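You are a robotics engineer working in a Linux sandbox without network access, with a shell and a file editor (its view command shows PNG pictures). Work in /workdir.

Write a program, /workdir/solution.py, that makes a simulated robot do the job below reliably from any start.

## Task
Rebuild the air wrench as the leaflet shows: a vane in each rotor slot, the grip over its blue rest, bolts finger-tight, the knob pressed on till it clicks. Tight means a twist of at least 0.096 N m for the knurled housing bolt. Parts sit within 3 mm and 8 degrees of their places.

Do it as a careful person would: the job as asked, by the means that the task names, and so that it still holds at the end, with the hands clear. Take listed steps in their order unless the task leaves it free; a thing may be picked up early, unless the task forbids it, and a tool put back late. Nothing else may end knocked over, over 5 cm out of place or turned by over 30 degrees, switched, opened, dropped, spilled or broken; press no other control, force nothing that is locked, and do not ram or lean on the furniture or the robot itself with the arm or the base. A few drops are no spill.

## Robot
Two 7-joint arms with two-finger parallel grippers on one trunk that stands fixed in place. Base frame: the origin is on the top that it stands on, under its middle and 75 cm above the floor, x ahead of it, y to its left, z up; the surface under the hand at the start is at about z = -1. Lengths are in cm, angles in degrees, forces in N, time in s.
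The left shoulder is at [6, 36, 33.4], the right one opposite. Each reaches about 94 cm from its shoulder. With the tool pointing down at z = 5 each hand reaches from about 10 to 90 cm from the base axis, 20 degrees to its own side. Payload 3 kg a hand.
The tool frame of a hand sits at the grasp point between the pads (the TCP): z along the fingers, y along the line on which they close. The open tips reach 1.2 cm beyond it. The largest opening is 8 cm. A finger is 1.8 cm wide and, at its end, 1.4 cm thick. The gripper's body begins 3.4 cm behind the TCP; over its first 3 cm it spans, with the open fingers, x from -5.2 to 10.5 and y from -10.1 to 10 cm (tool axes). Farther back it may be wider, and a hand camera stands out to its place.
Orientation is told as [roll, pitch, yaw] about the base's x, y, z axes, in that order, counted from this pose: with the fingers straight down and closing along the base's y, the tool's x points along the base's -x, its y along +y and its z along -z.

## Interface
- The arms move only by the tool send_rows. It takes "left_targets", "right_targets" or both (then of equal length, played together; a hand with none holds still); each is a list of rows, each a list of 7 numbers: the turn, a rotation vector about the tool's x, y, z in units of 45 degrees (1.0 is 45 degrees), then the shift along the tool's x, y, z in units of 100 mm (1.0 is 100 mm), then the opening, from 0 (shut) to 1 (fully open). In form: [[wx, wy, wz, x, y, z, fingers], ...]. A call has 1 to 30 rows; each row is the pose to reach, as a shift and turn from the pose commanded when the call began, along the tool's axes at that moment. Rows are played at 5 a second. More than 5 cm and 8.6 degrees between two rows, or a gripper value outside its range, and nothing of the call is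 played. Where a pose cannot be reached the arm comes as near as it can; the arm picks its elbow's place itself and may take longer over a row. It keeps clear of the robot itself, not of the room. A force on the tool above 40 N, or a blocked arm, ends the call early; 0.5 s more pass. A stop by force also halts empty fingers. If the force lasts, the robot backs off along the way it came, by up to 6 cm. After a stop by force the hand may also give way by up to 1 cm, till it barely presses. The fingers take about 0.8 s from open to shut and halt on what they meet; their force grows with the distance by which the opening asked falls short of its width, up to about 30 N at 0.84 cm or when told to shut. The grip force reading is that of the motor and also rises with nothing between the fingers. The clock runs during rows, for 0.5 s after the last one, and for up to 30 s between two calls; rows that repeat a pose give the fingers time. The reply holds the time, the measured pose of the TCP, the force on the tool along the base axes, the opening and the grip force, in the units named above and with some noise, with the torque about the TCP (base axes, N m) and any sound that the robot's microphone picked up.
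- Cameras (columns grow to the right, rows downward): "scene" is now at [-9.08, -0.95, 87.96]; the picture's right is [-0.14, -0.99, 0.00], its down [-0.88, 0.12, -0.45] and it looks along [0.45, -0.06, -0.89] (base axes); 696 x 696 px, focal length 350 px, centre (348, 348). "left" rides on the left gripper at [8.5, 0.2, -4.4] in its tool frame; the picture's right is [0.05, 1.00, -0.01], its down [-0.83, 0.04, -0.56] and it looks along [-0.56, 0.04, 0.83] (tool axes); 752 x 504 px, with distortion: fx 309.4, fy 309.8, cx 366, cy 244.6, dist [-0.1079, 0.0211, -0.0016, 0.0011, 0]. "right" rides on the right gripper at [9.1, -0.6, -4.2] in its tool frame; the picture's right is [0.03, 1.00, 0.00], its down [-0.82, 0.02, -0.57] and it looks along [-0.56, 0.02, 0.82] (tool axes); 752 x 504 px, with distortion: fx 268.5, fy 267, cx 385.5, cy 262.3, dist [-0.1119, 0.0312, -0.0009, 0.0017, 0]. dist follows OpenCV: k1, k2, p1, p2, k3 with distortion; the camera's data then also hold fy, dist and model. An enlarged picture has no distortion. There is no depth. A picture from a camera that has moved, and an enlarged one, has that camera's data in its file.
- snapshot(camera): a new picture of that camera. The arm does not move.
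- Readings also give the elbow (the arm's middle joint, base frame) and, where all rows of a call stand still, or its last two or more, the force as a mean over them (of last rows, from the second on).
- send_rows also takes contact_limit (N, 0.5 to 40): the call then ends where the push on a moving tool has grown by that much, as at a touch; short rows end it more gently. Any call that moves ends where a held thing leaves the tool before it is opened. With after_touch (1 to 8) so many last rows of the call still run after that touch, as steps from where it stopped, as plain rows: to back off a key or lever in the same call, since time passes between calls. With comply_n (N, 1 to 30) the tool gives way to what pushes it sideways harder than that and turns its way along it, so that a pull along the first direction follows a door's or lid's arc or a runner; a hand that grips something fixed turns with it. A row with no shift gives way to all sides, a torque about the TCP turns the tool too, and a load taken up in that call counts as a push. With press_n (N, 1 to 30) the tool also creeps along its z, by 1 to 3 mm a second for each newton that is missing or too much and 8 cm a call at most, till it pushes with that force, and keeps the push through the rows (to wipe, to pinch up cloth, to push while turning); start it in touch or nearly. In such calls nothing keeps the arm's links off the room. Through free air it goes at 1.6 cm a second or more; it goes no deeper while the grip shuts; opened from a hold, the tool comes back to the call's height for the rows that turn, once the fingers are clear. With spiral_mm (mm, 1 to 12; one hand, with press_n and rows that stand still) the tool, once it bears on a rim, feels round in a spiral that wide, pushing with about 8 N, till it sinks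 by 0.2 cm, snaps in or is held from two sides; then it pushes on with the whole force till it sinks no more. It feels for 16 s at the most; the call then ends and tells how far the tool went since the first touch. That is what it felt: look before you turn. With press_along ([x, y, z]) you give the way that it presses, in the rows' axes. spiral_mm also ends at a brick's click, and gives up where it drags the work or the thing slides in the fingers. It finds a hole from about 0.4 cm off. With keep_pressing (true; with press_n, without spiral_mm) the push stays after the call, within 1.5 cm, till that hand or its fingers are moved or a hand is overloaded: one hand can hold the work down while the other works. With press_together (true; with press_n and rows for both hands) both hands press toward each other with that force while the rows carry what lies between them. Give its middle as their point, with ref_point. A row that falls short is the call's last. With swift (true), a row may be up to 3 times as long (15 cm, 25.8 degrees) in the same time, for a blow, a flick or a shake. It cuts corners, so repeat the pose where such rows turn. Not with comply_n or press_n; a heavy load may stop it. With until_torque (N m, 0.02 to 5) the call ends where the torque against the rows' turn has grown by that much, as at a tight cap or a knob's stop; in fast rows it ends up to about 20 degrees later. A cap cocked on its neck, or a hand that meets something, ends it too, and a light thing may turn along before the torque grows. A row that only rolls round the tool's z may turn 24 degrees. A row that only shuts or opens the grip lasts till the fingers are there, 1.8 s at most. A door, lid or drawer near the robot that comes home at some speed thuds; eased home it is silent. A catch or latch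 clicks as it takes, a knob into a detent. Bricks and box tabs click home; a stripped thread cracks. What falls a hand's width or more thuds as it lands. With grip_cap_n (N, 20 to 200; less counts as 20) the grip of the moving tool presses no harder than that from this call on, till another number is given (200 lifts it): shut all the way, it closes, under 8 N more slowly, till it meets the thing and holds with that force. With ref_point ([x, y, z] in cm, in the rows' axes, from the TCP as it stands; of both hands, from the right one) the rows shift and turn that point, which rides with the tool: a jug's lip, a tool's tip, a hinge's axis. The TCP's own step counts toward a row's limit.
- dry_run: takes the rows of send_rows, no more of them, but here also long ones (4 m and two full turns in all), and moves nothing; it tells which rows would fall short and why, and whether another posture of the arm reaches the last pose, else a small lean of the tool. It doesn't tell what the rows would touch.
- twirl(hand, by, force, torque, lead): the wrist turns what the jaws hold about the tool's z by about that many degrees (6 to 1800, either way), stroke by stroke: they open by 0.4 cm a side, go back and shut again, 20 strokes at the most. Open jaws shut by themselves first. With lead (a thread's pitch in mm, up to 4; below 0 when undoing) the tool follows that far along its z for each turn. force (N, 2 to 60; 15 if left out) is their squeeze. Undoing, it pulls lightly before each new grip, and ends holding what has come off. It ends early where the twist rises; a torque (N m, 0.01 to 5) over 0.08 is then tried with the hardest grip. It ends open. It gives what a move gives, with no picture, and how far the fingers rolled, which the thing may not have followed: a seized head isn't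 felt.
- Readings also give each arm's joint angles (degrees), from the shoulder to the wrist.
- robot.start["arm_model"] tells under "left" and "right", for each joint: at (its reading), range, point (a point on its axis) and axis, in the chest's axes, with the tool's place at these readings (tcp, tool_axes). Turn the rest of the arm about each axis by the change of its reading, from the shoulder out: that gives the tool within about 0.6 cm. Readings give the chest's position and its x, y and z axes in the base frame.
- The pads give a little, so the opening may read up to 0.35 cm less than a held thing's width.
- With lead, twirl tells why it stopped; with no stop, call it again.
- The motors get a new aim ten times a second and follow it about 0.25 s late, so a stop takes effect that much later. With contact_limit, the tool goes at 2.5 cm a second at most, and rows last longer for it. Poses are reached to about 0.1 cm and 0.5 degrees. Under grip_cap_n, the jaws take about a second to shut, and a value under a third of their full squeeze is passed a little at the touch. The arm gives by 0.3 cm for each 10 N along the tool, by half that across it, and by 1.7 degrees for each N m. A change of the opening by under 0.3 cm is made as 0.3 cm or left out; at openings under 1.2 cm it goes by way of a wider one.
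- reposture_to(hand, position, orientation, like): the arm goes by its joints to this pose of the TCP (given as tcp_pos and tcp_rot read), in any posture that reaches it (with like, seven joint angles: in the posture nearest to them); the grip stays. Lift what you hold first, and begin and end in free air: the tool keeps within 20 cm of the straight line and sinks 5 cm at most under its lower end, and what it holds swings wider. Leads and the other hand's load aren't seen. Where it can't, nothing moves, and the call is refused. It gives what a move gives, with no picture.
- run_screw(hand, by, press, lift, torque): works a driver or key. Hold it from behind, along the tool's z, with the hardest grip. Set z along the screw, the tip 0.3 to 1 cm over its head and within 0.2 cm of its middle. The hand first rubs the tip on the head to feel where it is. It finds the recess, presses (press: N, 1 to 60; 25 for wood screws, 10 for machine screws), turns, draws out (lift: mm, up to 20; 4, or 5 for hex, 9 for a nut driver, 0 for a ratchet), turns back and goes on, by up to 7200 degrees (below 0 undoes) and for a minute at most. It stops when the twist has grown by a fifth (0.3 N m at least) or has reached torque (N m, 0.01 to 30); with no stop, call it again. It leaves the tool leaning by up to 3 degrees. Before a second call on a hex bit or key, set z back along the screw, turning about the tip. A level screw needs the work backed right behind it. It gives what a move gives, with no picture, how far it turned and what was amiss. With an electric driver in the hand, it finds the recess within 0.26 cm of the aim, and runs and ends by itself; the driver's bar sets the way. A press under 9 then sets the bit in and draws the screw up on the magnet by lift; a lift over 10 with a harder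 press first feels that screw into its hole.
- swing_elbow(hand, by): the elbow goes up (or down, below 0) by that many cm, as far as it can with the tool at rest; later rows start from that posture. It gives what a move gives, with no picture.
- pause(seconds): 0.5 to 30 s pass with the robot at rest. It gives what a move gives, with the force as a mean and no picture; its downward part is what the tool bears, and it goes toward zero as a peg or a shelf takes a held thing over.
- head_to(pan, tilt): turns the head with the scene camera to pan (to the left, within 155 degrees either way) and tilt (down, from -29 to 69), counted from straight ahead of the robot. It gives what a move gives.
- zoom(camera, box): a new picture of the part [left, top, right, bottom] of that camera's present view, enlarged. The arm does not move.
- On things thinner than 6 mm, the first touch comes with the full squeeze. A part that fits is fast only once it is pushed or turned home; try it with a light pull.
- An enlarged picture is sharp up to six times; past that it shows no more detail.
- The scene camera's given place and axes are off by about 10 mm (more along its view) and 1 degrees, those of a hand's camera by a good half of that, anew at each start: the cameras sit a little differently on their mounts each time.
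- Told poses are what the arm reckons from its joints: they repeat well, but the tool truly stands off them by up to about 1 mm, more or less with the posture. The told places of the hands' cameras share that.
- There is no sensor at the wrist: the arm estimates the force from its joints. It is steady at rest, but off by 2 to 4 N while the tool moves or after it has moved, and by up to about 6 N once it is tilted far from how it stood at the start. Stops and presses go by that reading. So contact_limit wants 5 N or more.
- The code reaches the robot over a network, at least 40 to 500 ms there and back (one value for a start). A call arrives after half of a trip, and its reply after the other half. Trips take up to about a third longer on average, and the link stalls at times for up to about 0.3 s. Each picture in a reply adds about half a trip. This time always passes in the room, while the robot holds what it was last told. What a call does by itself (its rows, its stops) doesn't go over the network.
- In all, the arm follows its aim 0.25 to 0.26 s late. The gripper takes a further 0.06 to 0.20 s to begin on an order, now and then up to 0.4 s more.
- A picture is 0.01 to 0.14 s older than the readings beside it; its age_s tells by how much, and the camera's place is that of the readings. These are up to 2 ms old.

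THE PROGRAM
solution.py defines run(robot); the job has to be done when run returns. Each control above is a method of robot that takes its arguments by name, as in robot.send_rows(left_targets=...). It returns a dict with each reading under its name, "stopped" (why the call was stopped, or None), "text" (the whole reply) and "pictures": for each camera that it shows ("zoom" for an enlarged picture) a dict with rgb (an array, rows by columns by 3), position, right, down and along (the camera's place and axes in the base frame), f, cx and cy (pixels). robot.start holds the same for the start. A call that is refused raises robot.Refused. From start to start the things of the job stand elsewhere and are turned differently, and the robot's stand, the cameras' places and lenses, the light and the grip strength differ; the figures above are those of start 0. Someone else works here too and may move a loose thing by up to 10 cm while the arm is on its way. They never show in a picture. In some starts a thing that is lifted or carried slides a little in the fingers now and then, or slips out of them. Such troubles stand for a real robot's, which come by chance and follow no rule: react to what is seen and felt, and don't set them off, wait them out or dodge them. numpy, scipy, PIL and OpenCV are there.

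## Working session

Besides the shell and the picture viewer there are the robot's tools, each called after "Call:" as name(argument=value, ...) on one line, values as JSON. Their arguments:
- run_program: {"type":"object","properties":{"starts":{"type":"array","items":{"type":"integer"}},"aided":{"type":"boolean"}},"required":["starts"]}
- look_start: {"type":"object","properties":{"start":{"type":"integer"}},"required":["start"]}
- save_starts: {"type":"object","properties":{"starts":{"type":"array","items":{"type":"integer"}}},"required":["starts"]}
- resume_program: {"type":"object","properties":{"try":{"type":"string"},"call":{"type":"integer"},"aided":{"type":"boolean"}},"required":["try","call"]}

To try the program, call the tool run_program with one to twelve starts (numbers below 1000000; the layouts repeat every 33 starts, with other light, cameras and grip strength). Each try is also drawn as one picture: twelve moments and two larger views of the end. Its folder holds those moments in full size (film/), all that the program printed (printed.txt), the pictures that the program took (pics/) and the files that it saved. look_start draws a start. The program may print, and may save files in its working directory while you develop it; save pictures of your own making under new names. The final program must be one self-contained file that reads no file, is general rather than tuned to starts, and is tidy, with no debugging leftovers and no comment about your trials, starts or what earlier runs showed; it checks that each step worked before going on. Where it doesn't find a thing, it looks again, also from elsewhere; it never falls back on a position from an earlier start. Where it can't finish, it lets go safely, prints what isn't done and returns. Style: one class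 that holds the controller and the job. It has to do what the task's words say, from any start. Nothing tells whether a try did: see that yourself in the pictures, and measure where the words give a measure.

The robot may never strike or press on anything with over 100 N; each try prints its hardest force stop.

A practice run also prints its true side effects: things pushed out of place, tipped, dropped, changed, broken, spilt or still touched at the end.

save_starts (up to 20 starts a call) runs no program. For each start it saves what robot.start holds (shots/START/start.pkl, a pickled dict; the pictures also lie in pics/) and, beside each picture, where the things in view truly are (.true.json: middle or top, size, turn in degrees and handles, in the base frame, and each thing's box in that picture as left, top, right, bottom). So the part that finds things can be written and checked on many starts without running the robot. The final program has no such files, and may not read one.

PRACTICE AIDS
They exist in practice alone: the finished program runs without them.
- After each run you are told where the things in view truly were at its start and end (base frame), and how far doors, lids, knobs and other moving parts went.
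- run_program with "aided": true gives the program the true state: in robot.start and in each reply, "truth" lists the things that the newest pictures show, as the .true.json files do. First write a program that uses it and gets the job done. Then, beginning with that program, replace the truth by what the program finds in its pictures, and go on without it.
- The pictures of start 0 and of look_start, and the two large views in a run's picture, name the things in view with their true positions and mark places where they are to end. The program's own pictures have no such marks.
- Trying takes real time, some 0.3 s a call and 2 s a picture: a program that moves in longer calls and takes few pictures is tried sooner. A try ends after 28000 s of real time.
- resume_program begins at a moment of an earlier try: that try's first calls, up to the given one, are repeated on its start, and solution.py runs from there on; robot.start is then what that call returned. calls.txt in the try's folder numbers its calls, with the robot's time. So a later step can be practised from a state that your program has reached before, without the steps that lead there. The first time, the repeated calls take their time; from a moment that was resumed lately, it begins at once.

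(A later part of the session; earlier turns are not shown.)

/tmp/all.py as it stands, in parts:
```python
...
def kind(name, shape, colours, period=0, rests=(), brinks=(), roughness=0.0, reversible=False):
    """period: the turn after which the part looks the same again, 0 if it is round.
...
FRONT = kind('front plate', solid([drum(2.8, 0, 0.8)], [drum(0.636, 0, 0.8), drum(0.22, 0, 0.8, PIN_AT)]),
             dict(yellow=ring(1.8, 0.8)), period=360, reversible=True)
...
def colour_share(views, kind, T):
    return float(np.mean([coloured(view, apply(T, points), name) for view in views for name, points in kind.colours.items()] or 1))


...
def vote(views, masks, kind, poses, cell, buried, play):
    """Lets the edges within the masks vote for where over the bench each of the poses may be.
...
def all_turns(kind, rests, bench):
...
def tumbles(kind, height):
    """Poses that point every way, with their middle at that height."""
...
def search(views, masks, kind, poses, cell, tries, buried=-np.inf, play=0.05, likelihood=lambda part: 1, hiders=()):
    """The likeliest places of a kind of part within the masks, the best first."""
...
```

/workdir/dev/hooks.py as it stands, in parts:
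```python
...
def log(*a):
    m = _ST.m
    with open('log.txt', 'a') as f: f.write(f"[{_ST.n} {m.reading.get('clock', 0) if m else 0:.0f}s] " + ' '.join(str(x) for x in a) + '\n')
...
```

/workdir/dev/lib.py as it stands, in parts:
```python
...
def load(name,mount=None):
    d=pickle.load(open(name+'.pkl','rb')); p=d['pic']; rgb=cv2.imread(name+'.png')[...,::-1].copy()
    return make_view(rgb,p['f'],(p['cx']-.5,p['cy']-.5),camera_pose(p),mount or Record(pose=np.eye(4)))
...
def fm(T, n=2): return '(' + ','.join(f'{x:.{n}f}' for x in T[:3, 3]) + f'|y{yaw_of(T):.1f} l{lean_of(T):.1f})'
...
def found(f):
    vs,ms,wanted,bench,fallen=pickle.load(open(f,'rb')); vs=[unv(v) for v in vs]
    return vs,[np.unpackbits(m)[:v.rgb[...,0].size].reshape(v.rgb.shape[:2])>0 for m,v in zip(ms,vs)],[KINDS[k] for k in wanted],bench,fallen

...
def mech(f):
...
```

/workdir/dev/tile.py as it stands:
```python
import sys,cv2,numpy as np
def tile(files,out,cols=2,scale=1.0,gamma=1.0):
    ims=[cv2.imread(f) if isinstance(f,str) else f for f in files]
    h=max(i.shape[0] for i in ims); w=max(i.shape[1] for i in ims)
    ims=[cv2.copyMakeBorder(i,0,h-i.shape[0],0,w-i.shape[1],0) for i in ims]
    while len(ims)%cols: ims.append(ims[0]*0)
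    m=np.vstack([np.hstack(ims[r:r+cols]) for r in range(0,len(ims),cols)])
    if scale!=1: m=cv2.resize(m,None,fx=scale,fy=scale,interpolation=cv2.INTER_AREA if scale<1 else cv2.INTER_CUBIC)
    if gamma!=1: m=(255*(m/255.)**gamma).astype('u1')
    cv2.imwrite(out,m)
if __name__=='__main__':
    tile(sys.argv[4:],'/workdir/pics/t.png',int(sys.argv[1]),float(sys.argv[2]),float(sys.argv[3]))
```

View /workdir/pics/t.png

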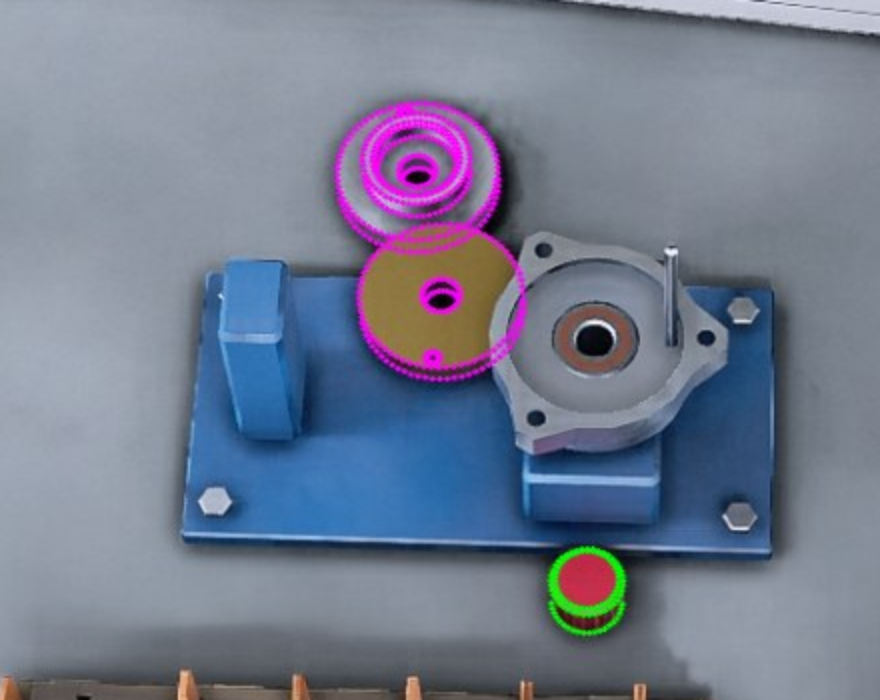

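```bash
cd /workdir/dev; ./at 037_start14 256 50 170 | grep -v '====='; python3 tile.py 1 0.6 1 $(ls ../runs/037_start14/o0[3-5]*stray* | sed -n '3p;4p')
```

```text
[256 391s] NOTE INJECTED DROP front plate (-2.8,-8.3,3.5|y10.5 l0.5)
[257 392s] let go at (-2.80,-8.31,3.49|y10.5 l0.5) F [1.9, 0.1, 0.0]
[260 396s] TROUBLE LookupError('the front plate is not in the fingers')
[286 414s] NOTE scan [28. -3. -0.] ['front plate']
[293 452s] find_stray front plate (25.3,-4.9,2.1|y178.0 l75.1)0.13 13s
[293 452s] NOTE scan [ 3. -60. -1.] ['front plate']
[300 478s] find_stray front plate 2s
[300 478s] NOTE scan [29. -4. 9.] ['front plate']
[311 502s] find_stray front plate (24.4,2.4,3.2|y25.4 l89.8)0.34 13s
[311 502s] plan front plate (24.42,2.44,3.21|y25.4 l89.8) NONE
[311 502s] ASIDE front plate
[311 502s] plan front plate (24.42,2.44,3.21|y25.4 l89.8) NONE
[311 502s] ASIDE rotor
[315 524s] plan rotor (30.85,-5.77,-0.57|y35.1 l0.4) right cost 0.2 w4 pick (30.8,-5.7,5.4|y175.1 l0.4) put (50.0,-36.0,5.4|y20.0 l0.0) lift 0.00
[322 536s] close True (30.81,-5.73,-0.54|y35.0 l0.2) chg (-0.01,0.06,0.04|0.2,0.0,-0.0) sup 0.48
[325 540s] still True (-0.03,0.01,0.00|0.0,0.0,0.0) sup 0.59
[346 567s] push 4N left 0.63: -3.42/-1 -6.04/5 -6.04/0 xy [27.67 14.68] F [ 0. -1. -5.]
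[346 567s] let go at (27.67,14.68,-6.04|y-25.2 l0.2) F [0.1, 0.5, -2.9]
[349 571s] plan front plate (24.42,2.44,3.21|y25.4 l89.8) NONE
[349 571s] ASIDE front plate
[349 571s] plan front plate (24.42,2.44,3.21|y25.4 l89.8) NONE
[349 571s] NOTE drags 1056 [[-8.6, -13.8, -2.3], [-8.6, -13.0, -2.3]] ('left', 0, '(-9.40,-13.94,1.70|y-45.0 l0.0)', [-0.0, -7.7, 0.0])
[365 611s] push 3N left -0.04: 0.84/0 -0.04/1 xy [ -9.4 -13.93] F [-2. 2. 0.]
[369 622s] TROUBLE LookupError('the front plate has been drawn into the open')
[395 640s] NOTE scan [28. -3. -0.] ['front plate']
[406 690s] find_stray front plate (28.4,-7.4,2.6|y171.0 l46.5)0.40 13s
[408 690s] plan front plate (28.39,-7.40,2.65|y171.0 l46.5) right cost 7.4 w5.6 pick (27.5,-7.3,3.6|y-11.4 l7.2) put (37.5,-7.1,6.5|y79.6 l46.1) lift 0.31
[416 717s] close False (28.39,-7.40,2.65|y171.0 l46.5) chg (0.00,-0.00,0.00|0.0,-0.0,0.0) sup 0.49
[416 717s] TROUBLE LookupError('the front plate is not where it was')
[442 736s] NOTE scan [28. -3. -0.] ['front plate']
[453 789s] find_stray front plate (28.7,-6.8,1.7|y143.1 l70.6)0.23 13s
[453 789s] NOTE scan [ 3. -60. -1.] ['front plate']
[463 824s] find_stray front plate 2s
[463 824s] NOTE scan [28. -7. 3.] ['front plate']
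[474 848s] find_stray front plate (26.2,-3.5,2.7|y-51.0 l28.3)0.21 12s
[474 848s] NOTE scan [ 3. -54. -1.] ['front plate']
[484 878s] find_stray front plate 2s
[484 878s] NOTE scan [ 28. -59. -1.] ['front plate']
[492 893s] find_stray front plate 2s
[492 893s] NOTE scan [34. -7. 3.] ['front plate']
[503 916s] find_stray front plate (26.2,-2.5,3.8|y-58.1 l28.6)0.24 13s
[503 916s] NOTE scan [28. -1. 3.] ['front plate']
[509 937s] find_stray front plate (29.2,7.7,2.2|y-173.3 l73.1)0.43 11s
[509 937s] plan front plate (29.18,7.69,2.15|y-173.3 l73.1) NONE
[509 937s] ASIDE front plate
[509 937s] plan front plate (29.18,7.69,2.15|y-173.3 l73.1) NONE
[509 937s] ASIDE cylinder
```

View /workdir/pics/t.png

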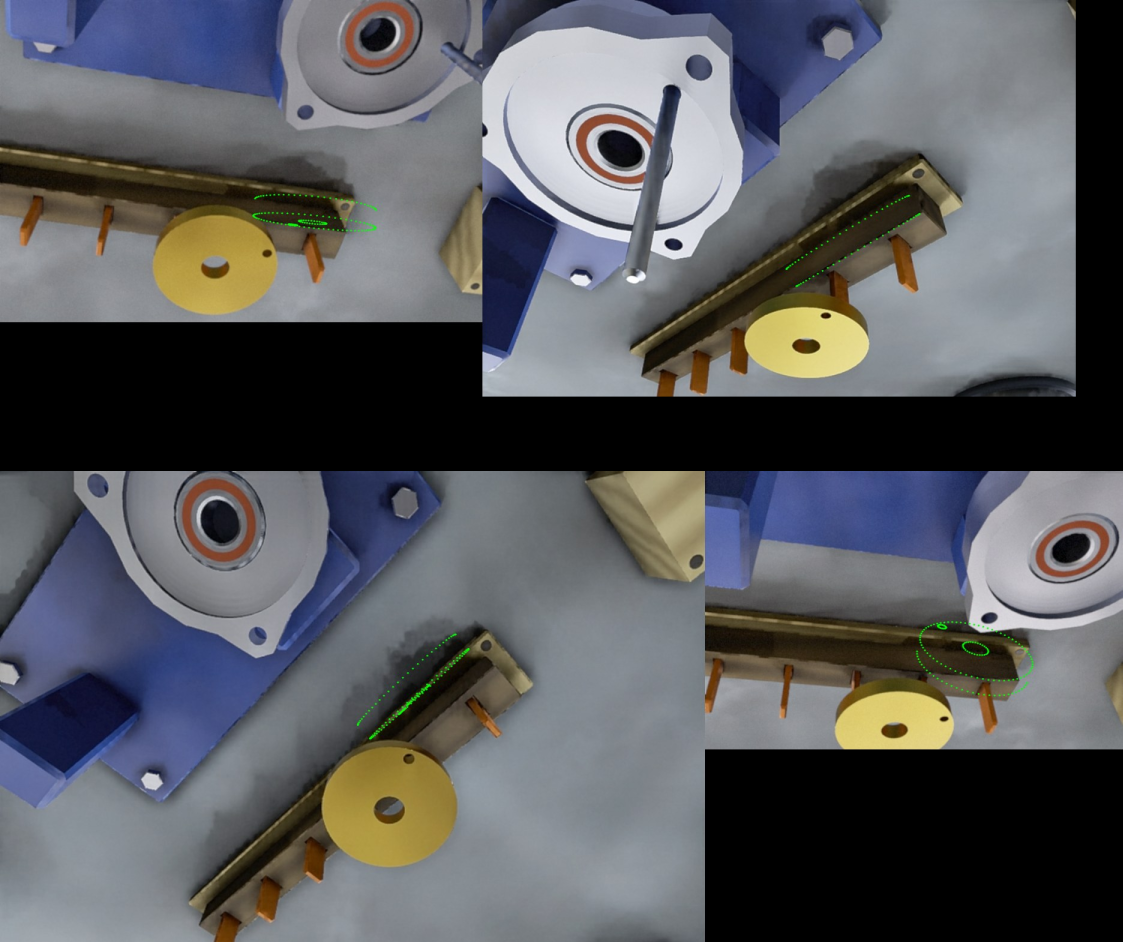

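```bash
cd /workdir/dev; export OMP_NUM_THREADS=1; cat t29.py; cat > t33.py <<'E'
from lib import *
for n in (293,311,406):
    vs,ms,k,bench,st=found(f'../runs/037_start14/g{n:04d}.pkl'); m=mech(st); kind=FRONT
    for lev in (4.85,5.7):
        poses=all_turns(kind,kind.rests,bench+lev)
        vt=vote(vs,ms,kind,poses,0.12,-np.inf,1.3); print(n,lev,[(round(s*1e3,2),fm(T,1)) for s,T in vt[:3]])
        r=search(vs,ms,kind,poses,0.12,4,play=1.3); print('   ',[(fm(p.pose,1),round(p.score,2),p.supports.round(2),round(colour_share(vs,kind,p.pose),2)) for p in r[:2]], [ [round(colour_share([v],kind,vt[0][1]),2) for v in vs]], [v.grey for v in vs])
    vt=vote(vs,ms,kind,tumbles(kind,bench+3.7),0.12,-np.inf,1.3); print('  tumbles',[(round(s*1e3,2),fm(T,1)) for s,T in vt[:30:10]])
E
python3 t33.py
```

```text
from lib import *
for f in sys.argv[1:]:
    vs,ms,wanted,bench,st=found(f); m=mech(st); t=time.time()
    for p in stray(m,vs,wanted[0]): print(f[8:],p.kind.name,fm(p.pose),'%.2f'%p.score,p.supports.round(2),'%.0f %.3f'%(end_contrast(vs,p),flank_contrast(vs,p)),'%.0fs'%(time.time()-t))
293 4.85 [(np.float32(21.31), '(26.3,-2.8,4.2|y0.0 l0.0)'), (np.float32(21.31), '(26.3,-2.8,4.2|y0.0 l0.0)'), (np.float32(5.14), '(26.2,-2.2,3.5|y0.0 l0.0)')]
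    [('(26.3,-2.8,4.3|y-66.6 l4.5)', np.float64(0.77), array([0.82, 0.72]), 1.0), ('(26.2,-8.5,3.2|y83.6 l11.8)', np.float64(0.04), array([0.1 , 0.09]), 0.42)] [[1.0, 1.0]] [array([110., 117., 123.]), array([110., 117., 123.])]
293 5.7 [(np.float32(12.02), '(26.5,-2.8,4.4|y0.0 l0.0)'), (np.float32(9.84), '(26.2,-2.9,4.3|y0.0 l0.0)'), (np.float32(3.32), '(26.8,-2.7,4.6|y0.0 l0.0)')]
    [('(26.3,-2.8,4.3|y-66.6 l4.5)', np.float64(0.77), array([0.82, 0.72]), 1.0)] [[1.0, 1.0]] [array([110., 117., 123.]), array([110., 117., 123.])]
  tumbles [(np.float32(13.87), '(30.9,-10.5,3.3|y0.0 l75.0)'), (np.float32(10.05), '(31.0,-9.8,3.3|y0.0 l75.0)'), (np.float32(8.38), '(24.1,-11.5,3.7|y90.0 l75.0)')]
311 4.85 [(np.float32(25.92), '(26.3,-2.7,4.2|y0.0 l0.0)'), (np.float32(25.92), '(26.3,-2.8,4.2|y0.0 l0.0)'), (np.float32(7.36), '(26.4,-2.4,4.7|y0.0 l0.0)')]
    [('(26.3,-2.8,4.3|y-66.6 l4.5)', np.float64(0.66), array([0.79, 0.55]), 1.0), ('(26.3,-4.1,3.0|y-59.3 l3.9)', np.float64(0.11), array([0.06, 0.27]), 0.88)] [[1.0, 1.0]] [array([121., 129., 135.]), array([107., 109., 113.])]
311 5.7 [(np.float32(8.22), '(26.5,-2.9,4.4|y0.0 l0.0)'), (np.float32(7.47), '(26.4,-2.7,4.1|y0.0 l0.0)'), (np.float32(6.01), '(37.3,-7.2,4.3|y0.0 l0.0)')]
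    [('(26.3,-2.8,4.3|y-66.6 l4.5)', np.float64(0.66), array([0.79, 0.55]), 1.0), ('(25.9,-10.0,6.1|y110.8 l11.5)', np.float64(0.03), array([0.07, 0.12]), 0.31)] [[1.0, 1.0]] [array([121., 129., 135.]), array([107., 109., 113.])]
  tumbles [(np.float32(53.78), '(25.3,3.1,3.4|y172.8 l90.0)'), (np.float32(24.23), '(24.3,0.3,3.8|y0.0 l90.0)'), (np.float32(10.9), '(25.4,4.0,2.9|y-172.8 l90.0)')]
406 4.85 [(np.float32(19.79), '(37.6,-7.2,4.4|y0.0 l0.0)'), (np.float32(16.5), '(37.4,-7.1,5.0|y0.0 l0.0)'), (np.float32(11.96), '(37.5,-7.0,5.0|y0.0 l0.0)')]
    [('(26.3,-2.8,4.3|y-66.8 l4.9)', np.float64(0.55), array([0.64, 0.47]), 1.0), ('(28.1,-5.6,3.8|y62.2 l6.2)', np.float64(0.09), array([0.12, 0.09]), 0.85)] [[0.0, 0.0]] [array([107., 108., 112.]), array([123., 131., 138.])]
406 5.7 [(np.float32(27.98), '(37.5,-7.2,4.5|y0.0 l0.0)'), (np.float32(27.98), '(37.5,-7.2,4.5|y0.0 l0.0)'), (np.float32(9.13), '(26.5,-2.9,4.4|y0.0 l0.0)')]
    [('(26.3,-2.8,4.3|y-66.8 l4.9)', np.float64(0.55), array([0.64, 0.47]), 1.0), ('(28.6,-5.1,4.8|y-78.2 l1.4)', np.float64(0.11), array([0.12, 0.12]), 0.88)] [[0.0, 0.0]] [array([107., 108., 112.]), array([123., 131., 138.])]
  tumbles [(np.float32(28.9), '(30.0,-4.4,1.6|y-171.4 l60.0)'), (np.float32(20.7), '(28.4,-7.4,1.6|y171.4 l60.0)'), (np.float32(15.09), '(35.6,-7.8,3.8|y15.0 l75.0)')]
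```

```bash
cd /workdir/dev; ./at 037_start17 133 52 170 | grep -v '====='; python3 tile.py 1 0.5 1 $(ls ../runs/037_start17/o0*stray* | sed -n '1p;5p') $(ls ../runs/037_start17/o0*seat* | sed -n '1p;$p')
```

```text
[133 237s] NOTE INJECTED DROP bearing (-2.3,2.9,1.5|y37.6 l0.1)
[134 239s] let go at (-2.33,2.88,1.49|y37.7 l0.1) F [1.1, -0.1, 0.4]
[137 242s] TROUBLE LookupError('the bearing is not in the fingers')
[155 259s] NOTE second look
[163 287s] TROUBLE LookupError('the bearing is not at its seat')
[189 306s] NOTE scan [40. 8. -1.] ['bearing']
[198 350s] find_stray bearing (39.5,7.6,-0.0|y-121.3 l1.0)0.28 6s
[198 350s] NOTE scan [36. 0. 5.] ['bearing']
[204 364s] find_stray bearing (39.5,7.7,-0.1|y-0.0 l0.2)0.20 6s
[204 364s] NOTE scan [ 19. -39. -1.] ['bearing']
[213 386s] find_stray bearing (20.8,-30.0,3.2|y-178.1 l57.7)0.11 6s
[213 386s] NOTE scan [ 25. -58. -1.] ['bearing']
[224 414s] find_stray bearing (31.6,-44.5,-0.8|y-0.0 l0.0)0.02 2s
[224 414s] NOTE scan [42. 0. 5.] ['bearing']
[234 435s] find_stray bearing (39.5,7.5,-0.1|y88.7 l1.4)0.41 6s
[236 435s] plan bearing (39.48,7.50,-0.08|y88.7 l1.4) left cost 5.9 w2.8 pick (39.5,7.5,1.6|y-71.3 l1.4) put (35.6,0.2,5.7|y-94.1 l0.0) lift 0.65
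[244 456s] close True (39.46,7.47,-0.15|y87.8 l0.7) chg (-0.03,0.02,-0.07|-0.3,-0.6,-0.9) sup 0.77
[247 458s] still True (-0.00,-0.04,0.00|-0.0,-0.0,-0.0) sup 0.75
[261 477s] show ok (0.07,-0.02,0.03|-0.7,-0.6,-0.0) sup 0.70
[268 484s] load ok (-0.00,0.01,-0.01|0.0,0.0,-0.0) sup 0.72
[274 492s] push 6N left 0.06: -0.02/0 -0.39/4 -0.40/-0 xy [-0.01 0.02] F [ 3. -1. 5.]
[274 492s] let go at (-0.01,0.02,-0.40|y160.0 l0.2) F [1.8, -0.5, 1.0]
[295 534s] push 26N left 0.69: 0.62/-1 0.59/5 0.58/11 0.57/11 0.56/10 0.56/14 0.41/10 0.41/14 0.41/18 0.40/21 0.40/21 0.40/25 0.39/25 0.39/29 0.41/0 xy [0. 0.02] F [ 
[299 537s] NOT SEATED bearing (0.00,-0.11,0.40|-14.7,-0.3,0.1) in nose (0.00,-0.11,-0.70|y0.1 l14.7) sup 0.74
[316 575s] push 32N left 0.67: 0.39/2 0.38/8 0.39/8 0.39/8 0.39/14 0.38/14 0.38/18 0.38/22 0.38/22 0.38/25 0.38/25 0.37/29 0.37/33 0.39/1 xy [-0.01 0.14] F [ 2. -4. 31
[320 578s] NOT SEATED bearing (0.00,-0.11,0.39|-14.7,-0.2,0.1) in nose (0.00,-0.11,-0.71|y0.1 l14.7) sup 0.72
[338 617s] push 36N left 0.68: 0.39/2 0.39/8 0.40/8 0.41/9 0.40/15 0.40/15 0.40/18 0.40/18 0.39/22 0.39/26 0.39/26 0.39/29 0.39/33 0.38/37 0.41/1 xy [-0.03 0.02] F [ 3
[342 620s] NOT SEATED bearing (0.00,-0.11,0.39|-14.8,-0.3,0.1) in nose (0.00,-0.11,-0.71|y0.1 l14.8) sup 0.72
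[342 620s] TROUBLE LookupError('the bearing does not sit right')
[361 642s] NOTE second look
[369 670s] NOT SEATED bearing (0.00,-0.11,0.39|-14.8,-0.2,0.2) in nose (0.00,-0.11,-0.71|y0.2 l14.8) sup 0.71
[369 670s] plan bearing (35.49,0.22,4.49|y-93.9 l14.8) NONE
[371 670s] plan bearing (27.69,10.64,-0.88|y-0.0 l0.1) left cost 3.1 w2.8 pick (27.2,10.7,0.9|y-5.0 l10.0) put (35.8,0.7,5.9|y-109.1 l10.0) lift 0.58
[377 683s] close True (27.67,10.56,-0.91|y-0.0 l0.1) chg (-0.03,-0.09,-0.03|-0.1,-0.1,-0.0) sup 0.73
[380 685s] still True (-0.03,0.01,0.00|-0.0,0.0,0.0) sup 0.62
[389 698s] show ok (-0.04,0.01,0.01|0.1,-0.0,0.0) sup 0.69
[395 705s] load ok (-0.01,0.04,0.03|-0.0,-0.0,0.0) sup 0.25
[403 725s] push 6N left 0.03: 0.12/3 0.07/6 -0.30/4 -0.38/6 -0.49/7 -0.49/0 xy [ 0.16 -0.06] F [-1. 2. 19.]
[403 725s] let go at (0.16,-0.06,-0.49|y-9.9 l0.1) F [-0.3, 0.8, 12.6]
[408 729s] NOT SEATED bearing (0.07,-0.23,1.25|-15.2,-0.2,0.0) in nose (0.07,-0.23,0.15|y0.0 l15.2) sup 0.74
[410 729s] NOT SEATED bearing (0.07,-0.23,1.25|-15.1,-0.2,0.1) in nose (0.07,-0.23,0.15|y0.1 l15.1) sup 0.75
[412 729s] NOT SEATED bearing (0.07,-0.23,1.25|-15.2,-0.2,0.1) in nose (0.07,-0.23,0.15|y0.1 l15.2) sup 0.74
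[412 729s] TROUBLE LookupError('the bearing does not sit right')
[431 756s] NOTE second look
[439 787s] NOT SEATED bearing (0.07,-0.23,1.25|-15.1,-0.1,-0.3) in nose (0.07,-0.23,0.15|y-0.3 l15.1) sup 0.72
[444 795s] plan bearing (35.36,0.16,5.34|y-94.4 l15.1) right cost 2.9 w2.8 pick (35.8,0.1,6.9|y155.6 l15.1) put (35.6,0.2,5.7|y95.9 l0.0) lift 0.65
[450 804s] close True (35.44,0.27,5.39|y-94.3 l15.1) chg (-0.11,0.06,0.07|-0.0,-0.0,0.1) sup 0.79
[453 806s] still True (0.05,0.07,0.02|0.0,-0.0,-0.0) sup 0.73
```

View /workdir/pics/t.png

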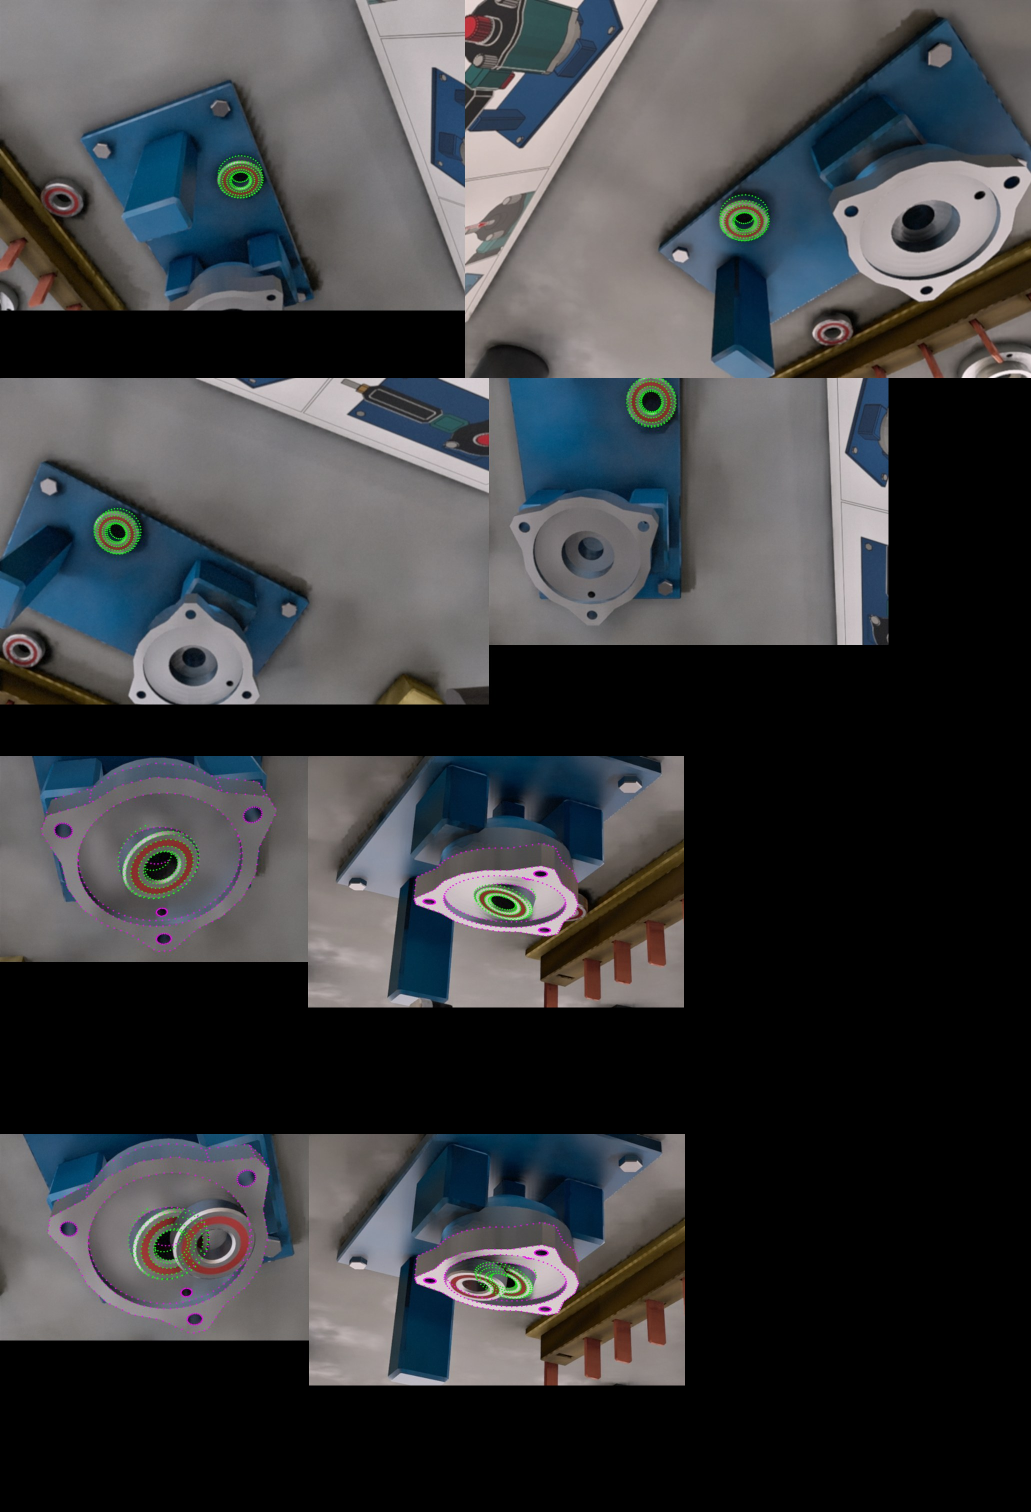

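```bash
cd /workdir/runs; for d in 031* 032* 034* 037*; do python3 - "$d" <<'E'
import sys,re
d=sys.argv[1]
L=open(d+'/log.txt').read().splitlines(); on=False; out=[]
for l in L:
    if '===== bearing 0' in l: on=True
    elif '===== pin' in l: break
    if not on: continue
    if '] plan ' in l and 'put' in l: out=[l.split('|')[-1]]
    if 'push 6N' in l: out.append(l.split(':')[1].split(' F')[0])
    if 'push 26N' in l: t=l.split(':')[1].split(' xy')[0].split(); out.append('P '+' '.join(t[1:5])+' .. '+' '.join(t[-3:-1]))
    if 'SEATED' in l: out.append(l.split(']')[1][:5]); break
print(d[:3],d[9:],' | '.join(out))
E
done
```

```text
031 0 y-100.9 l0.0) lift 0.65 |  SEAT
031 1 y93.1 l0.0) lift 0.65 |  SEAT
031 2 y-105.5 l0.0) lift 0.65 |  SEAT
031 4 y-106.4 l0.0) lift 0.65 |  SEAT
031 5 y102.2 l0.0) lift 0.65 |  SEAT
031 6 y-103.3 l0.0) lift 0.65 |  SEAT
031 7 y-104.0 l0.0) lift 0.65 |  SEAT
031 8 y103.5 l0.0) lift 0.65 |  SEAT
032 1 y93.2 l0.0) lift 0.65 |  -0.01/1 -0.40/1 xy [-0.01  0.01] | P 0.35/5 0.27/3 0.25/9 0.07/4 .. -0.28/23 -0.28/27 |  SEAT
032 10 y-99.4 l0.0) lift 0.65 |  -0.08/0 -0.39/0 xy [ 0.02 -0.01] | P 0.44/7 0.30/3 0.29/9 0.19/7 .. -0.28/23 -0.28/26 |  SEAT
032 11 y97.4 l0.0) lift 0.65 |  -0.08/-1 -0.38/4 -0.43/5 -0.42/0 xy [-0.01  0.03] | P 0.37/6 0.25/3 0.24/9 0.10/6 .. -0.31/23 -0.31/27 |  SEAT
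032 12 y94.2 l0.0) lift 0.65 |  -0.09/-1 -0.43/1 xy [0.01 0.01] | P 0.44/3 0.39/8 0.26/4 0.25/10 .. -0.28/25 -0.28/28 |  SEAT
032 13 y-107.0 l0.0) lift 0.65 |  -0.01/0 -0.32/4 -0.35/6 -0.37/8 -0.37/0 xy [-0.02 -0.02] | P 0.42/6 0.32/3 0.32/10 0.18/6 .. -0.26/23 -0.26/26 |  SEAT
032 14 y85.4 l0.0) lift 0.65 |  -0.07/-1 -0.41/1 xy [-0.    0.03] | P 0.33/5 0.22/8 0.11/6 -0.00/3 .. -0.30/24 -0.30/28 |  SEAT
032 15 y94.3 l0.0) lift 0.65 |  -0.04/-0 -0.41/1 xy [0.05 0.01] | P 0.51/4 0.44/8 0.31/5 0.22/3 .. -0.22/23 -0.22/27 |  SEAT
032 2 y-105.4 l0.0) lift 0.65 |  -0.06/0 -0.39/5 -0.39/7 -0.39/0 xy [0.02 0.01] | P 0.44/7 0.30/4 0.30/10 0.19/7 .. -0.24/24 -0.24/28 |  SEAT
032 3 y97.1 l0.0) lift 0.65 |  -0.08/-2 -0.41/1 xy [0.01 0.05] | P 0.39/6 0.30/4 0.29/10 0.10/5 .. -0.29/23 -0.29/27 |  SEAT
032 5 
032 7 y-103.9 l0.0) lift 0.65 |  -0.09/-0 -0.34/4 -0.34/6 -0.34/0 xy [-0.01  0.  ] | P 0.41/5 0.35/9 0.24/7 0.19/5 .. -0.28/22 -0.28/26 |  SEAT
032 9 y-103.3 l0.0) lift 0.65 |  -0.03/-0 -0.39/5 -0.39/7 -0.39/-0 xy [0.04 0.03] | P 0.42/7 0.32/5 0.32/11 0.21/8 .. -0.29/25 -0.29/28 |  SEAT
034 1 y93.2 l0.0) lift 0.65 |  -0.09/-1 -0.30/5 -0.31/8 -0.29/0 xy [-0.04  0.05] | P 0.43/5 0.34/9 0.23/6 0.13/4 .. -0.28/26 -0.28/30 |  SEAT
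034 15 y94.3 l0.0) lift 0.65 |  -0.12/-2 -0.45/-0 xy [0.01 0.02] | P 0.50/4 0.42/8 0.31/6 0.21/3 .. -0.21/23 -0.21/26 |  SEAT
037 13 y-107.0 l0.0) lift 0.65 |  -0.04/1 -0.35/3 -0.37/5 -0.41/6 -0.41/0 xy [0.04 0.04] | P 0.41/6 0.35/5 0.35/11 0.23/8 .. -0.26/24 -0.26/28 |  SEAT
037 14 y85.4 l0.0) lift 0.65 |  -0.01/0 -0.43/-0 xy [-0.02  0.01] | P 0.37/6 0.28/4 0.28/10 0.08/5 .. -0.28/24 -0.28/28 |  SEAT
037 16 y91.5 l0.0) lift 0.65 |  SEAT
037 17 y-94.1 l0.0) lift 0.65 |  -0.02/0 -0.39/4 -0.40/-0 xy [-0.01  0.02] | P 0.59/5 0.58/11 0.57/11 0.56/10 .. 0.39/25 0.39/29 |  NOT 
037 18 y98.7 l0.0) lift 0.65 |  0.00/0 -0.42/1 xy [-0. -0.] | P 0.35/6 0.23/3 0.23/9 0.10/6 .. -0.35/26 -0.35/29 |  SEAT
037 19 y84.3 l0.0) lift 0.65 |  -0.04/-0 -0.33/3 -0.34/6 -0.35/8 -0.34/0 xy [-0.02  0.03] | P 0.43/5 0.32/3 0.32/9 0.12/4 .. -0.22/23 -0.22/27 |  SEAT
037 5 y102.2 l0.0) lift 0.65 |  -0.04/0 -0.37/3 -0.37/5 -0.37/8 -0.37/0 xy [0.   0.02] | P 0.35/4 0.24/7 0.10/4 0.09/10 .. -0.34/24 -0.34/28 |  SEAT
037 9 y-103.2 l0.0) lift 0.65 |  -0.01/1 -0.39/3 -0.39/5 -0.39/8 -0.39/0 xy [0.07 0.03] | P 0.45/7 0.39/6 0.34/5 0.32/10 .. -0.27/26 -0.27/29 |  SEAT
```

```bash
cd /workdir/runs; ls 037_start17 | grep -v -E '^[ofgwcs][0-9]' ; ls 037_start17/film | head -30; ls 037_start17/pics | grep -v zoom | head; cat 037_start17/printed.txt | head; python3 -c "
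import json,glob
f=sorted(glob.glob('/workdir/shots/17/pics/*scene.true.json'))[0]
d=json.load(open(f)); d=d if isinstance(d,list) else d.get('things',d)
for t in d:
    if 'bearing' in t['name']: print(t)
"; cd ../dev; python3 tile.py 1 1 1 ../runs/037_start17/o0268* ../runs/037_start17/o0244*
```

```text
calls.txt
film
film.png
log.txt
pics
printed.txt
solution.py
00_0s.png
01_59s.png
02_127s.png
03_245s.png
04_400s.png
05_615s.png
06_903s.png
07_1112s.png
08_1377s.png
09_1793s.png
10_2217s.png
11_2702s.png
000_left.json
000_left.png
000_right.json
000_right.png
000_scene.json
000_scene.png
EXC
{'name': 'motor bearing', 'centre': [43.0, 6.0, -0.5], 'size': [2.8, 2.8, 0.8], 'yaw': -92.0, 'tilt': 0, 'foot_top_z': [-0.9, -0.1], 'box': [315, 312, 324, 321]}
{'name': 'motor bearing', 'centre': [27.7, 10.6, -0.5], 'size': [2.8, 2.8, 0.8], 'yaw': 70.0, 'tilt': 0, 'foot_top_z': [-0.9, -0.1], 'box': [300, 357, 310, 367]}
```

View /workdir/pics/t.png

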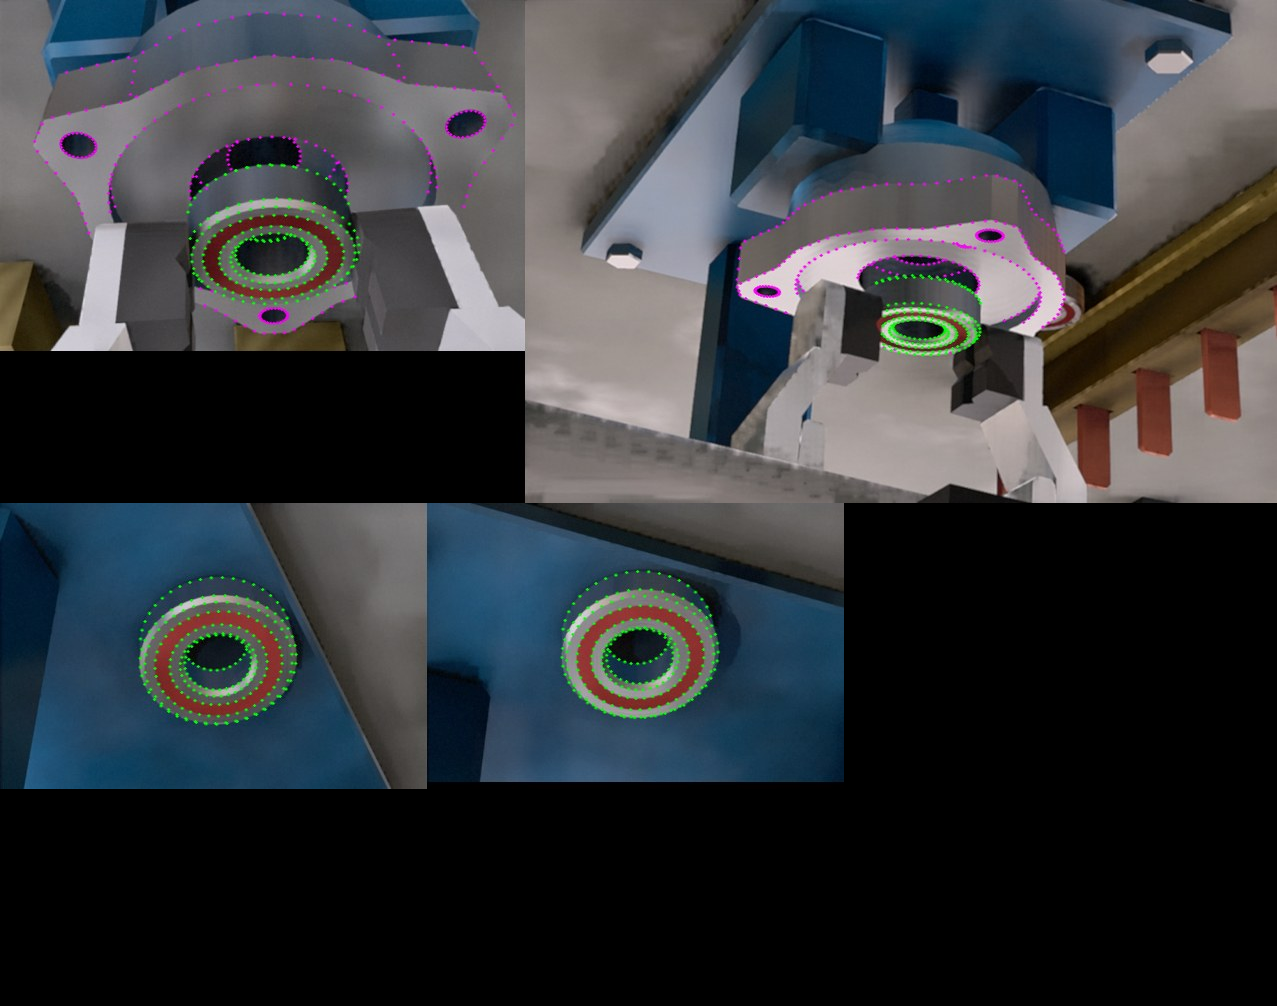

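```bash
cd /workdir/dev; ./at 037_start9 1365 60 170 | grep -v -E '=====|NOTE scan|TROUBLE' | head -32; python3 tile.py 1 0.5 1 $(ls ../runs/037_start9/o1[4-9]*stray* | sed -n '2p;4p;8p')
```

```text
[1365 1846s] NOTE INJECTED DROP cover (1.0,4.5,8.3|y-146.5 l1.3)
[1366 1847s] let go at (0.96,4.49,8.27|y-146.5 l1.3) F [1.1, -0.6, -0.9]
[1402 1892s] find_stray cover (-3.3,-46.9,1.9|y-9.7 l150.6)0.10 19s
[1413 1935s] find_stray cover (51.2,-16.6,2.3|y-0.7 l147.0)0.48 34s
[1413 1935s] plan cover (51.16,-16.59,2.30|y-0.7 l147.0) NONE
[1413 1935s] NOTE drags 785 [[-1.5, 13.9, -3.8], [-0.3, 14.6, -5.9]] ('right', 8, '(2.26,10.54,-1.82|y-135.0 l0.0)', [7.1, -2.9, -0.0])
[1428 1990s] push 3N left 0.44: -2.73/-0 -3.08/4 -3.06/1 xy [ 2.29 10.61] F [1. 1. 3.]
[1465 2037s] find_stray cover (25.9,-51.0,2.6|y-117.2 l134.7)0.10 23s
[1480 2075s] find_stray cover (51.3,-19.1,2.2|y105.0 l146.3)0.50 31s
[1480 2075s] plan cover (51.32,-19.14,2.21|y105.0 l146.3) NONE
[1480 2075s] NOTE drags 792 [[1.1, 13.7, -3.8], [-0.0, 14.7, -6.0]] ('right', 8, '(5.67,13.54,-2.47|y90.0 l0.0)', [7.1, -2.9, -0.0])
[1484 2108s] send_rows right {'contact_limit': 7} [51.68, -23.74, 4.21] F [0.3, 0.0, 1.9] gap 8.0 changed by as mu
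[1517 2147s] find_stray cover (-1.3,-69.9,3.2|y-91.9 l123.3)0.11 17s
[1527 2183s] find_stray cover (51.3,-19.1,2.3|y104.4 l147.0)0.81 16s
[1527 2183s] plan cover (51.26,-19.14,2.27|y104.4 l147.0) NONE
[1527 2183s] NOTE drags 786 [[1.1, 13.7, -3.8], [0.0, 14.7, -6.0]] ('right', 8, '(5.68,14.02,-2.11|y90.0 l0.0)', [7.1, -2.9, -0.0])
[1537 2227s] push 3N left 0.88: -2.90/2 -2.93/4 -2.91/0 xy [ 5.75 14.08] F [ 0. -1. 6.]
[1574 2276s] find_stray cover (-1.1,-72.6,4.0|y-87.7 l117.6)0.04 18s
[1581 2307s] find_stray cover (51.3,-19.1,2.3|y100.3 l149.3)0.49 27s
[1581 2307s] plan cover (51.27,-19.11,2.30|y100.3 l149.3) NONE
[1581 2307s] ASIDE cover
[1581 2307s] plan cover (51.27,-19.11,2.30|y100.3 l149.3) NONE
[1581 2307s] NOTE drags 811 [[1.0, 13.7, -3.8], [0.1, 14.6, -6.0]] ('right', 8, '(5.72,14.01,-2.18|y90.0 l0.0)', [7.1, -2.9, -0.0])
[1587 2344s] push 3N left 0.98: -2.90/3 -2.90/0 xy [ 5.73 14.04] F [1. 1. 6.]
[1624 2392s] find_stray cover (-6.7,-47.4,2.3|y-43.3 l149.9)0.27 19s
[1634 2430s] find_stray cover (51.3,-19.1,2.3|y103.5 l146.7)0.50 33s
[1634 2430s] plan cover (51.26,-19.14,2.28|y103.5 l146.7) NONE
[1634 2430s] NOTE drags 803 [[1.1, 13.7, -3.8], [0.0, 14.7, -5.9]] ('right', 8, '(5.77,14.11,-2.03|y90.0 l0.0)', [7.1, -2.9, -0.0])
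[1642 2470s] push 3N left 0.80: -2.85/2 -2.91/3 -2.93/5 -2.92/0 xy [ 5.75 14.17] F [1. 0. 4.]
[1678 2517s] find_stray cover (-2.1,-70.0,2.2|y-91.6 l139.6)0.09 19s
[1690 2563s] find_stray cover (51.3,-19.1,2.2|y104.7 l147.0)0.48 34s
[1690 2563s] plan cover (51.27,-19.15,2.23|y104.7 l147.0) NONE
```

View /workdir/pics/t.png

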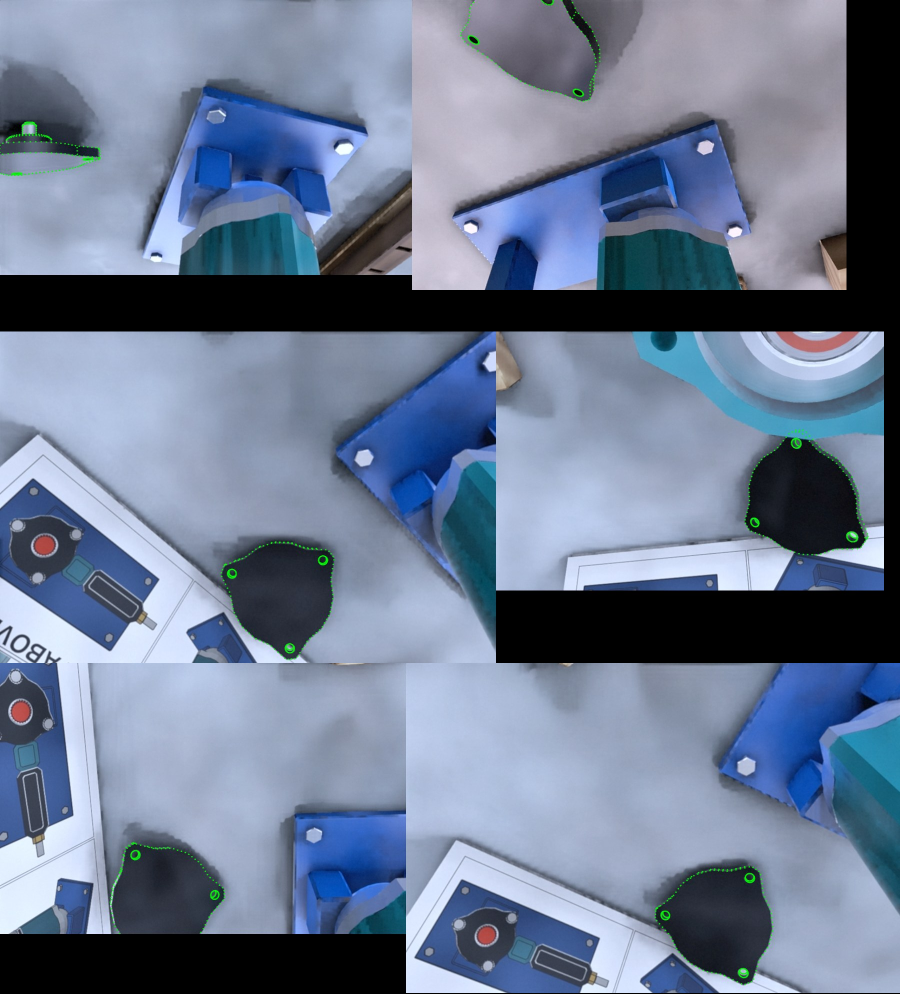

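```bash
cd /workdir/dev; ./at 037_start19 843 200 190 | grep -v -E '=====|NOTE scan|show ok|load ok' | head -48; python3 tile.py 1 0.8 1 ../runs/037_start19/o0824* $(ls ../runs/037_start19/o1*load* | head -2 | tail -1)
```

```text
[843 1378s] push 4N left 0.37: 3.62/0 3.37/5 3.38/0 xy [-0.06 0.03] F [ 0. -1. 4.]
[859 1398s] push 4N left 0.33: 3.65/-0 3.34/3 3.33/7 3.35/1 xy [-0.01 0.07] F [2. 1. 7.]
[872 1415s] push 4N left 0.36: 3.71/2 3.36/5 3.37/0 xy [-0.04 -0.1 ] F [ 2. -1. 4.]
[892 1441s] push 4N left 0.32: 3.60/-1 3.35/3 3.33/7 3.33/0 xy [-0.1 0.07] F [1. 1. 4.]
[906 1459s] push 4N left 0.39: 3.71/1 3.39/4 3.39/0 xy [ 0.09 -0.04] F [ 2. 0. -3.]
[907 1460s] TROUBLE LookupError('the rotor does not go in')
[938 1499s] push 8N left 0.61: 3.14/-1 -3.91/3 -4.06/5 -4.11/11 -4.13/0 xy [-27.11 -6.38] F [ 1. -1. 14.]
[938 1499s] let go at (-27.11,-6.38,-4.13|y116.6 l88.7) F [1.9, -0.8, -1.9]
[961 1522s] plan rotor (26.96,17.13,1.73|y90.2 l88.8) left cost 6.8 w4 pick (30.9,21.1,2.2|y-134.6 l35.0) put (35.3,-9.8,9.8|y-100.4 l53.8) lift 0.00
[970 1562s] close True (27.02,17.11,1.78|y89.7 l90.3) chg (-0.08,0.00,0.03|0.9,1.2,-0.7) sup 0.41
[973 1567s] still True (0.05,0.05,0.03|0.0,-0.0,0.0) sup 0.42
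[980 1575s] send_rows left {} [31.87, 20.95, 13.23] F [1.9, 0.2, 0.9] gap 0.0 the held thing left the tool; the commanded pose is now the measured one {'hear
[980 1576s] let go at (-26.84,-5.25,6.43|y179.9 l84.3) F [1.9, 0.2, 0.9]
[983 1581s] TROUBLE LookupError('the rotor is not in the fingers')
[1003 1602s] plan rotor (26.47,18.74,1.72|y59.1 l88.9) left cost 5.3 w4 pick (31.1,22.5,2.2|y39.4 l50.0) put (35.6,-9.2,10.2|y-135.4 l38.9) lift 0.00
[1014 1649s] close True (26.49,18.79,1.67|y63.6 l89.8) chg (0.07,0.01,0.04|0.5,0.7,4.7) sup 0.44
[1017 1653s] still True (0.02,0.04,-0.00|-0.0,0.0,-0.0) sup 0.38
[1048 1702s] push 4N left 0.41: 3.64/-0 3.41/5 3.42/0 xy [-0.02 -0.04] F [1. 0. 6.]
[1062 1720s] push 4N left 0.41: 3.69/0 3.41/5 3.42/0 xy [ 0.01 -0. ] F [2. 0. 4.]
[1078 1741s] push 4N left 0.37: 3.63/-1 3.38/4 3.37/7 3.38/0 xy [0.03 0.06] F [1. 1. 8.]
[1092 1759s] push 4N left 0.39: 3.69/1 3.39/5 3.40/0 xy [-0.01 -0.09] F [ 2. -0. 4.]
[1105 1776s] push 4N left 0.39: 3.71/1 3.39/5 3.40/0 xy [-0.12 0.05] F [ 2. 1. -3.]
[1119 1794s] push 4N left 0.39: 3.68/-0 3.39/4 3.39/7 3.40/0 xy [0.06 0. ] F [3. 0. 8.]
[1120 1795s] TROUBLE LookupError('the rotor does not go in')
[1151 1835s] push 8N left 0.58: 3.21/-0 -4.11/4 -4.11/11 -4.11/0 xy [-28.85 -6.75] F [-1. -3. 14.]
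[1151 1835s] let go at (-28.85,-6.75,-4.11|y144.6 l89.4) F [1.5, -0.1, -1.4]
[1174 1858s] plan rotor (26.62,18.55,1.74|y66.8 l88.8) right cost 8.0 w4 pick (30.9,22.1,2.3|y-140.9 l35.0) put (35.3,-9.0,9.8|y96.7 l53.8) lift 0.00
[1183 1896s] close True (26.60,18.58,1.78|y70.3 l90.4) chg (-0.02,0.04,-0.00|1.3,1.2,4.1) sup 0.39
[1186 1900s] still True (0.02,0.03,0.05|-0.0,-0.0,-0.0) sup 0.37
[1207 1933s] push 4N left 0.34: 3.58/-1 3.29/3 3.34/8 3.35/0 xy [-0.05 0.02] F [ 1. -6. -5.]
[1229 1961s] push 4N left 0.32: 3.66/1 3.33/4 3.33/7 3.35/1 xy [0.01 0.05] F [ 1. -6. -3.]
[1244 1980s] push 4N left 0.34: 3.67/-0 3.35/3 3.34/6 3.36/1 xy [-0.03 0.1 ] F [ 2. -5. -5.]
[1260 2001s] push 4N left 0.32: 3.61/-1 3.34/4 3.32/7 3.34/0 xy [ 0.01 -0.12] F [ 0. -6. -5.]
[1275 2020s] push 4N left 0.32: 3.61/-1 3.35/3 3.32/6 3.35/1 xy [-0.07 -0.01] F [-0. -5. -6.]
[1291 2041s] push 4N left 0.31: 3.59/-2 3.36/4 3.32/6 3.32/0 xy [ 0.1 -0.02] F [-1. -6. -3.]
[1292 2042s] TROUBLE LookupError('the rotor does not go in')
[1295 2042s] TROUBLE LookupError('the rotor could not be set down')
RuntimeError: the rotor could not be set down

[1316 2042s] END wall 2999 cpu 549
```

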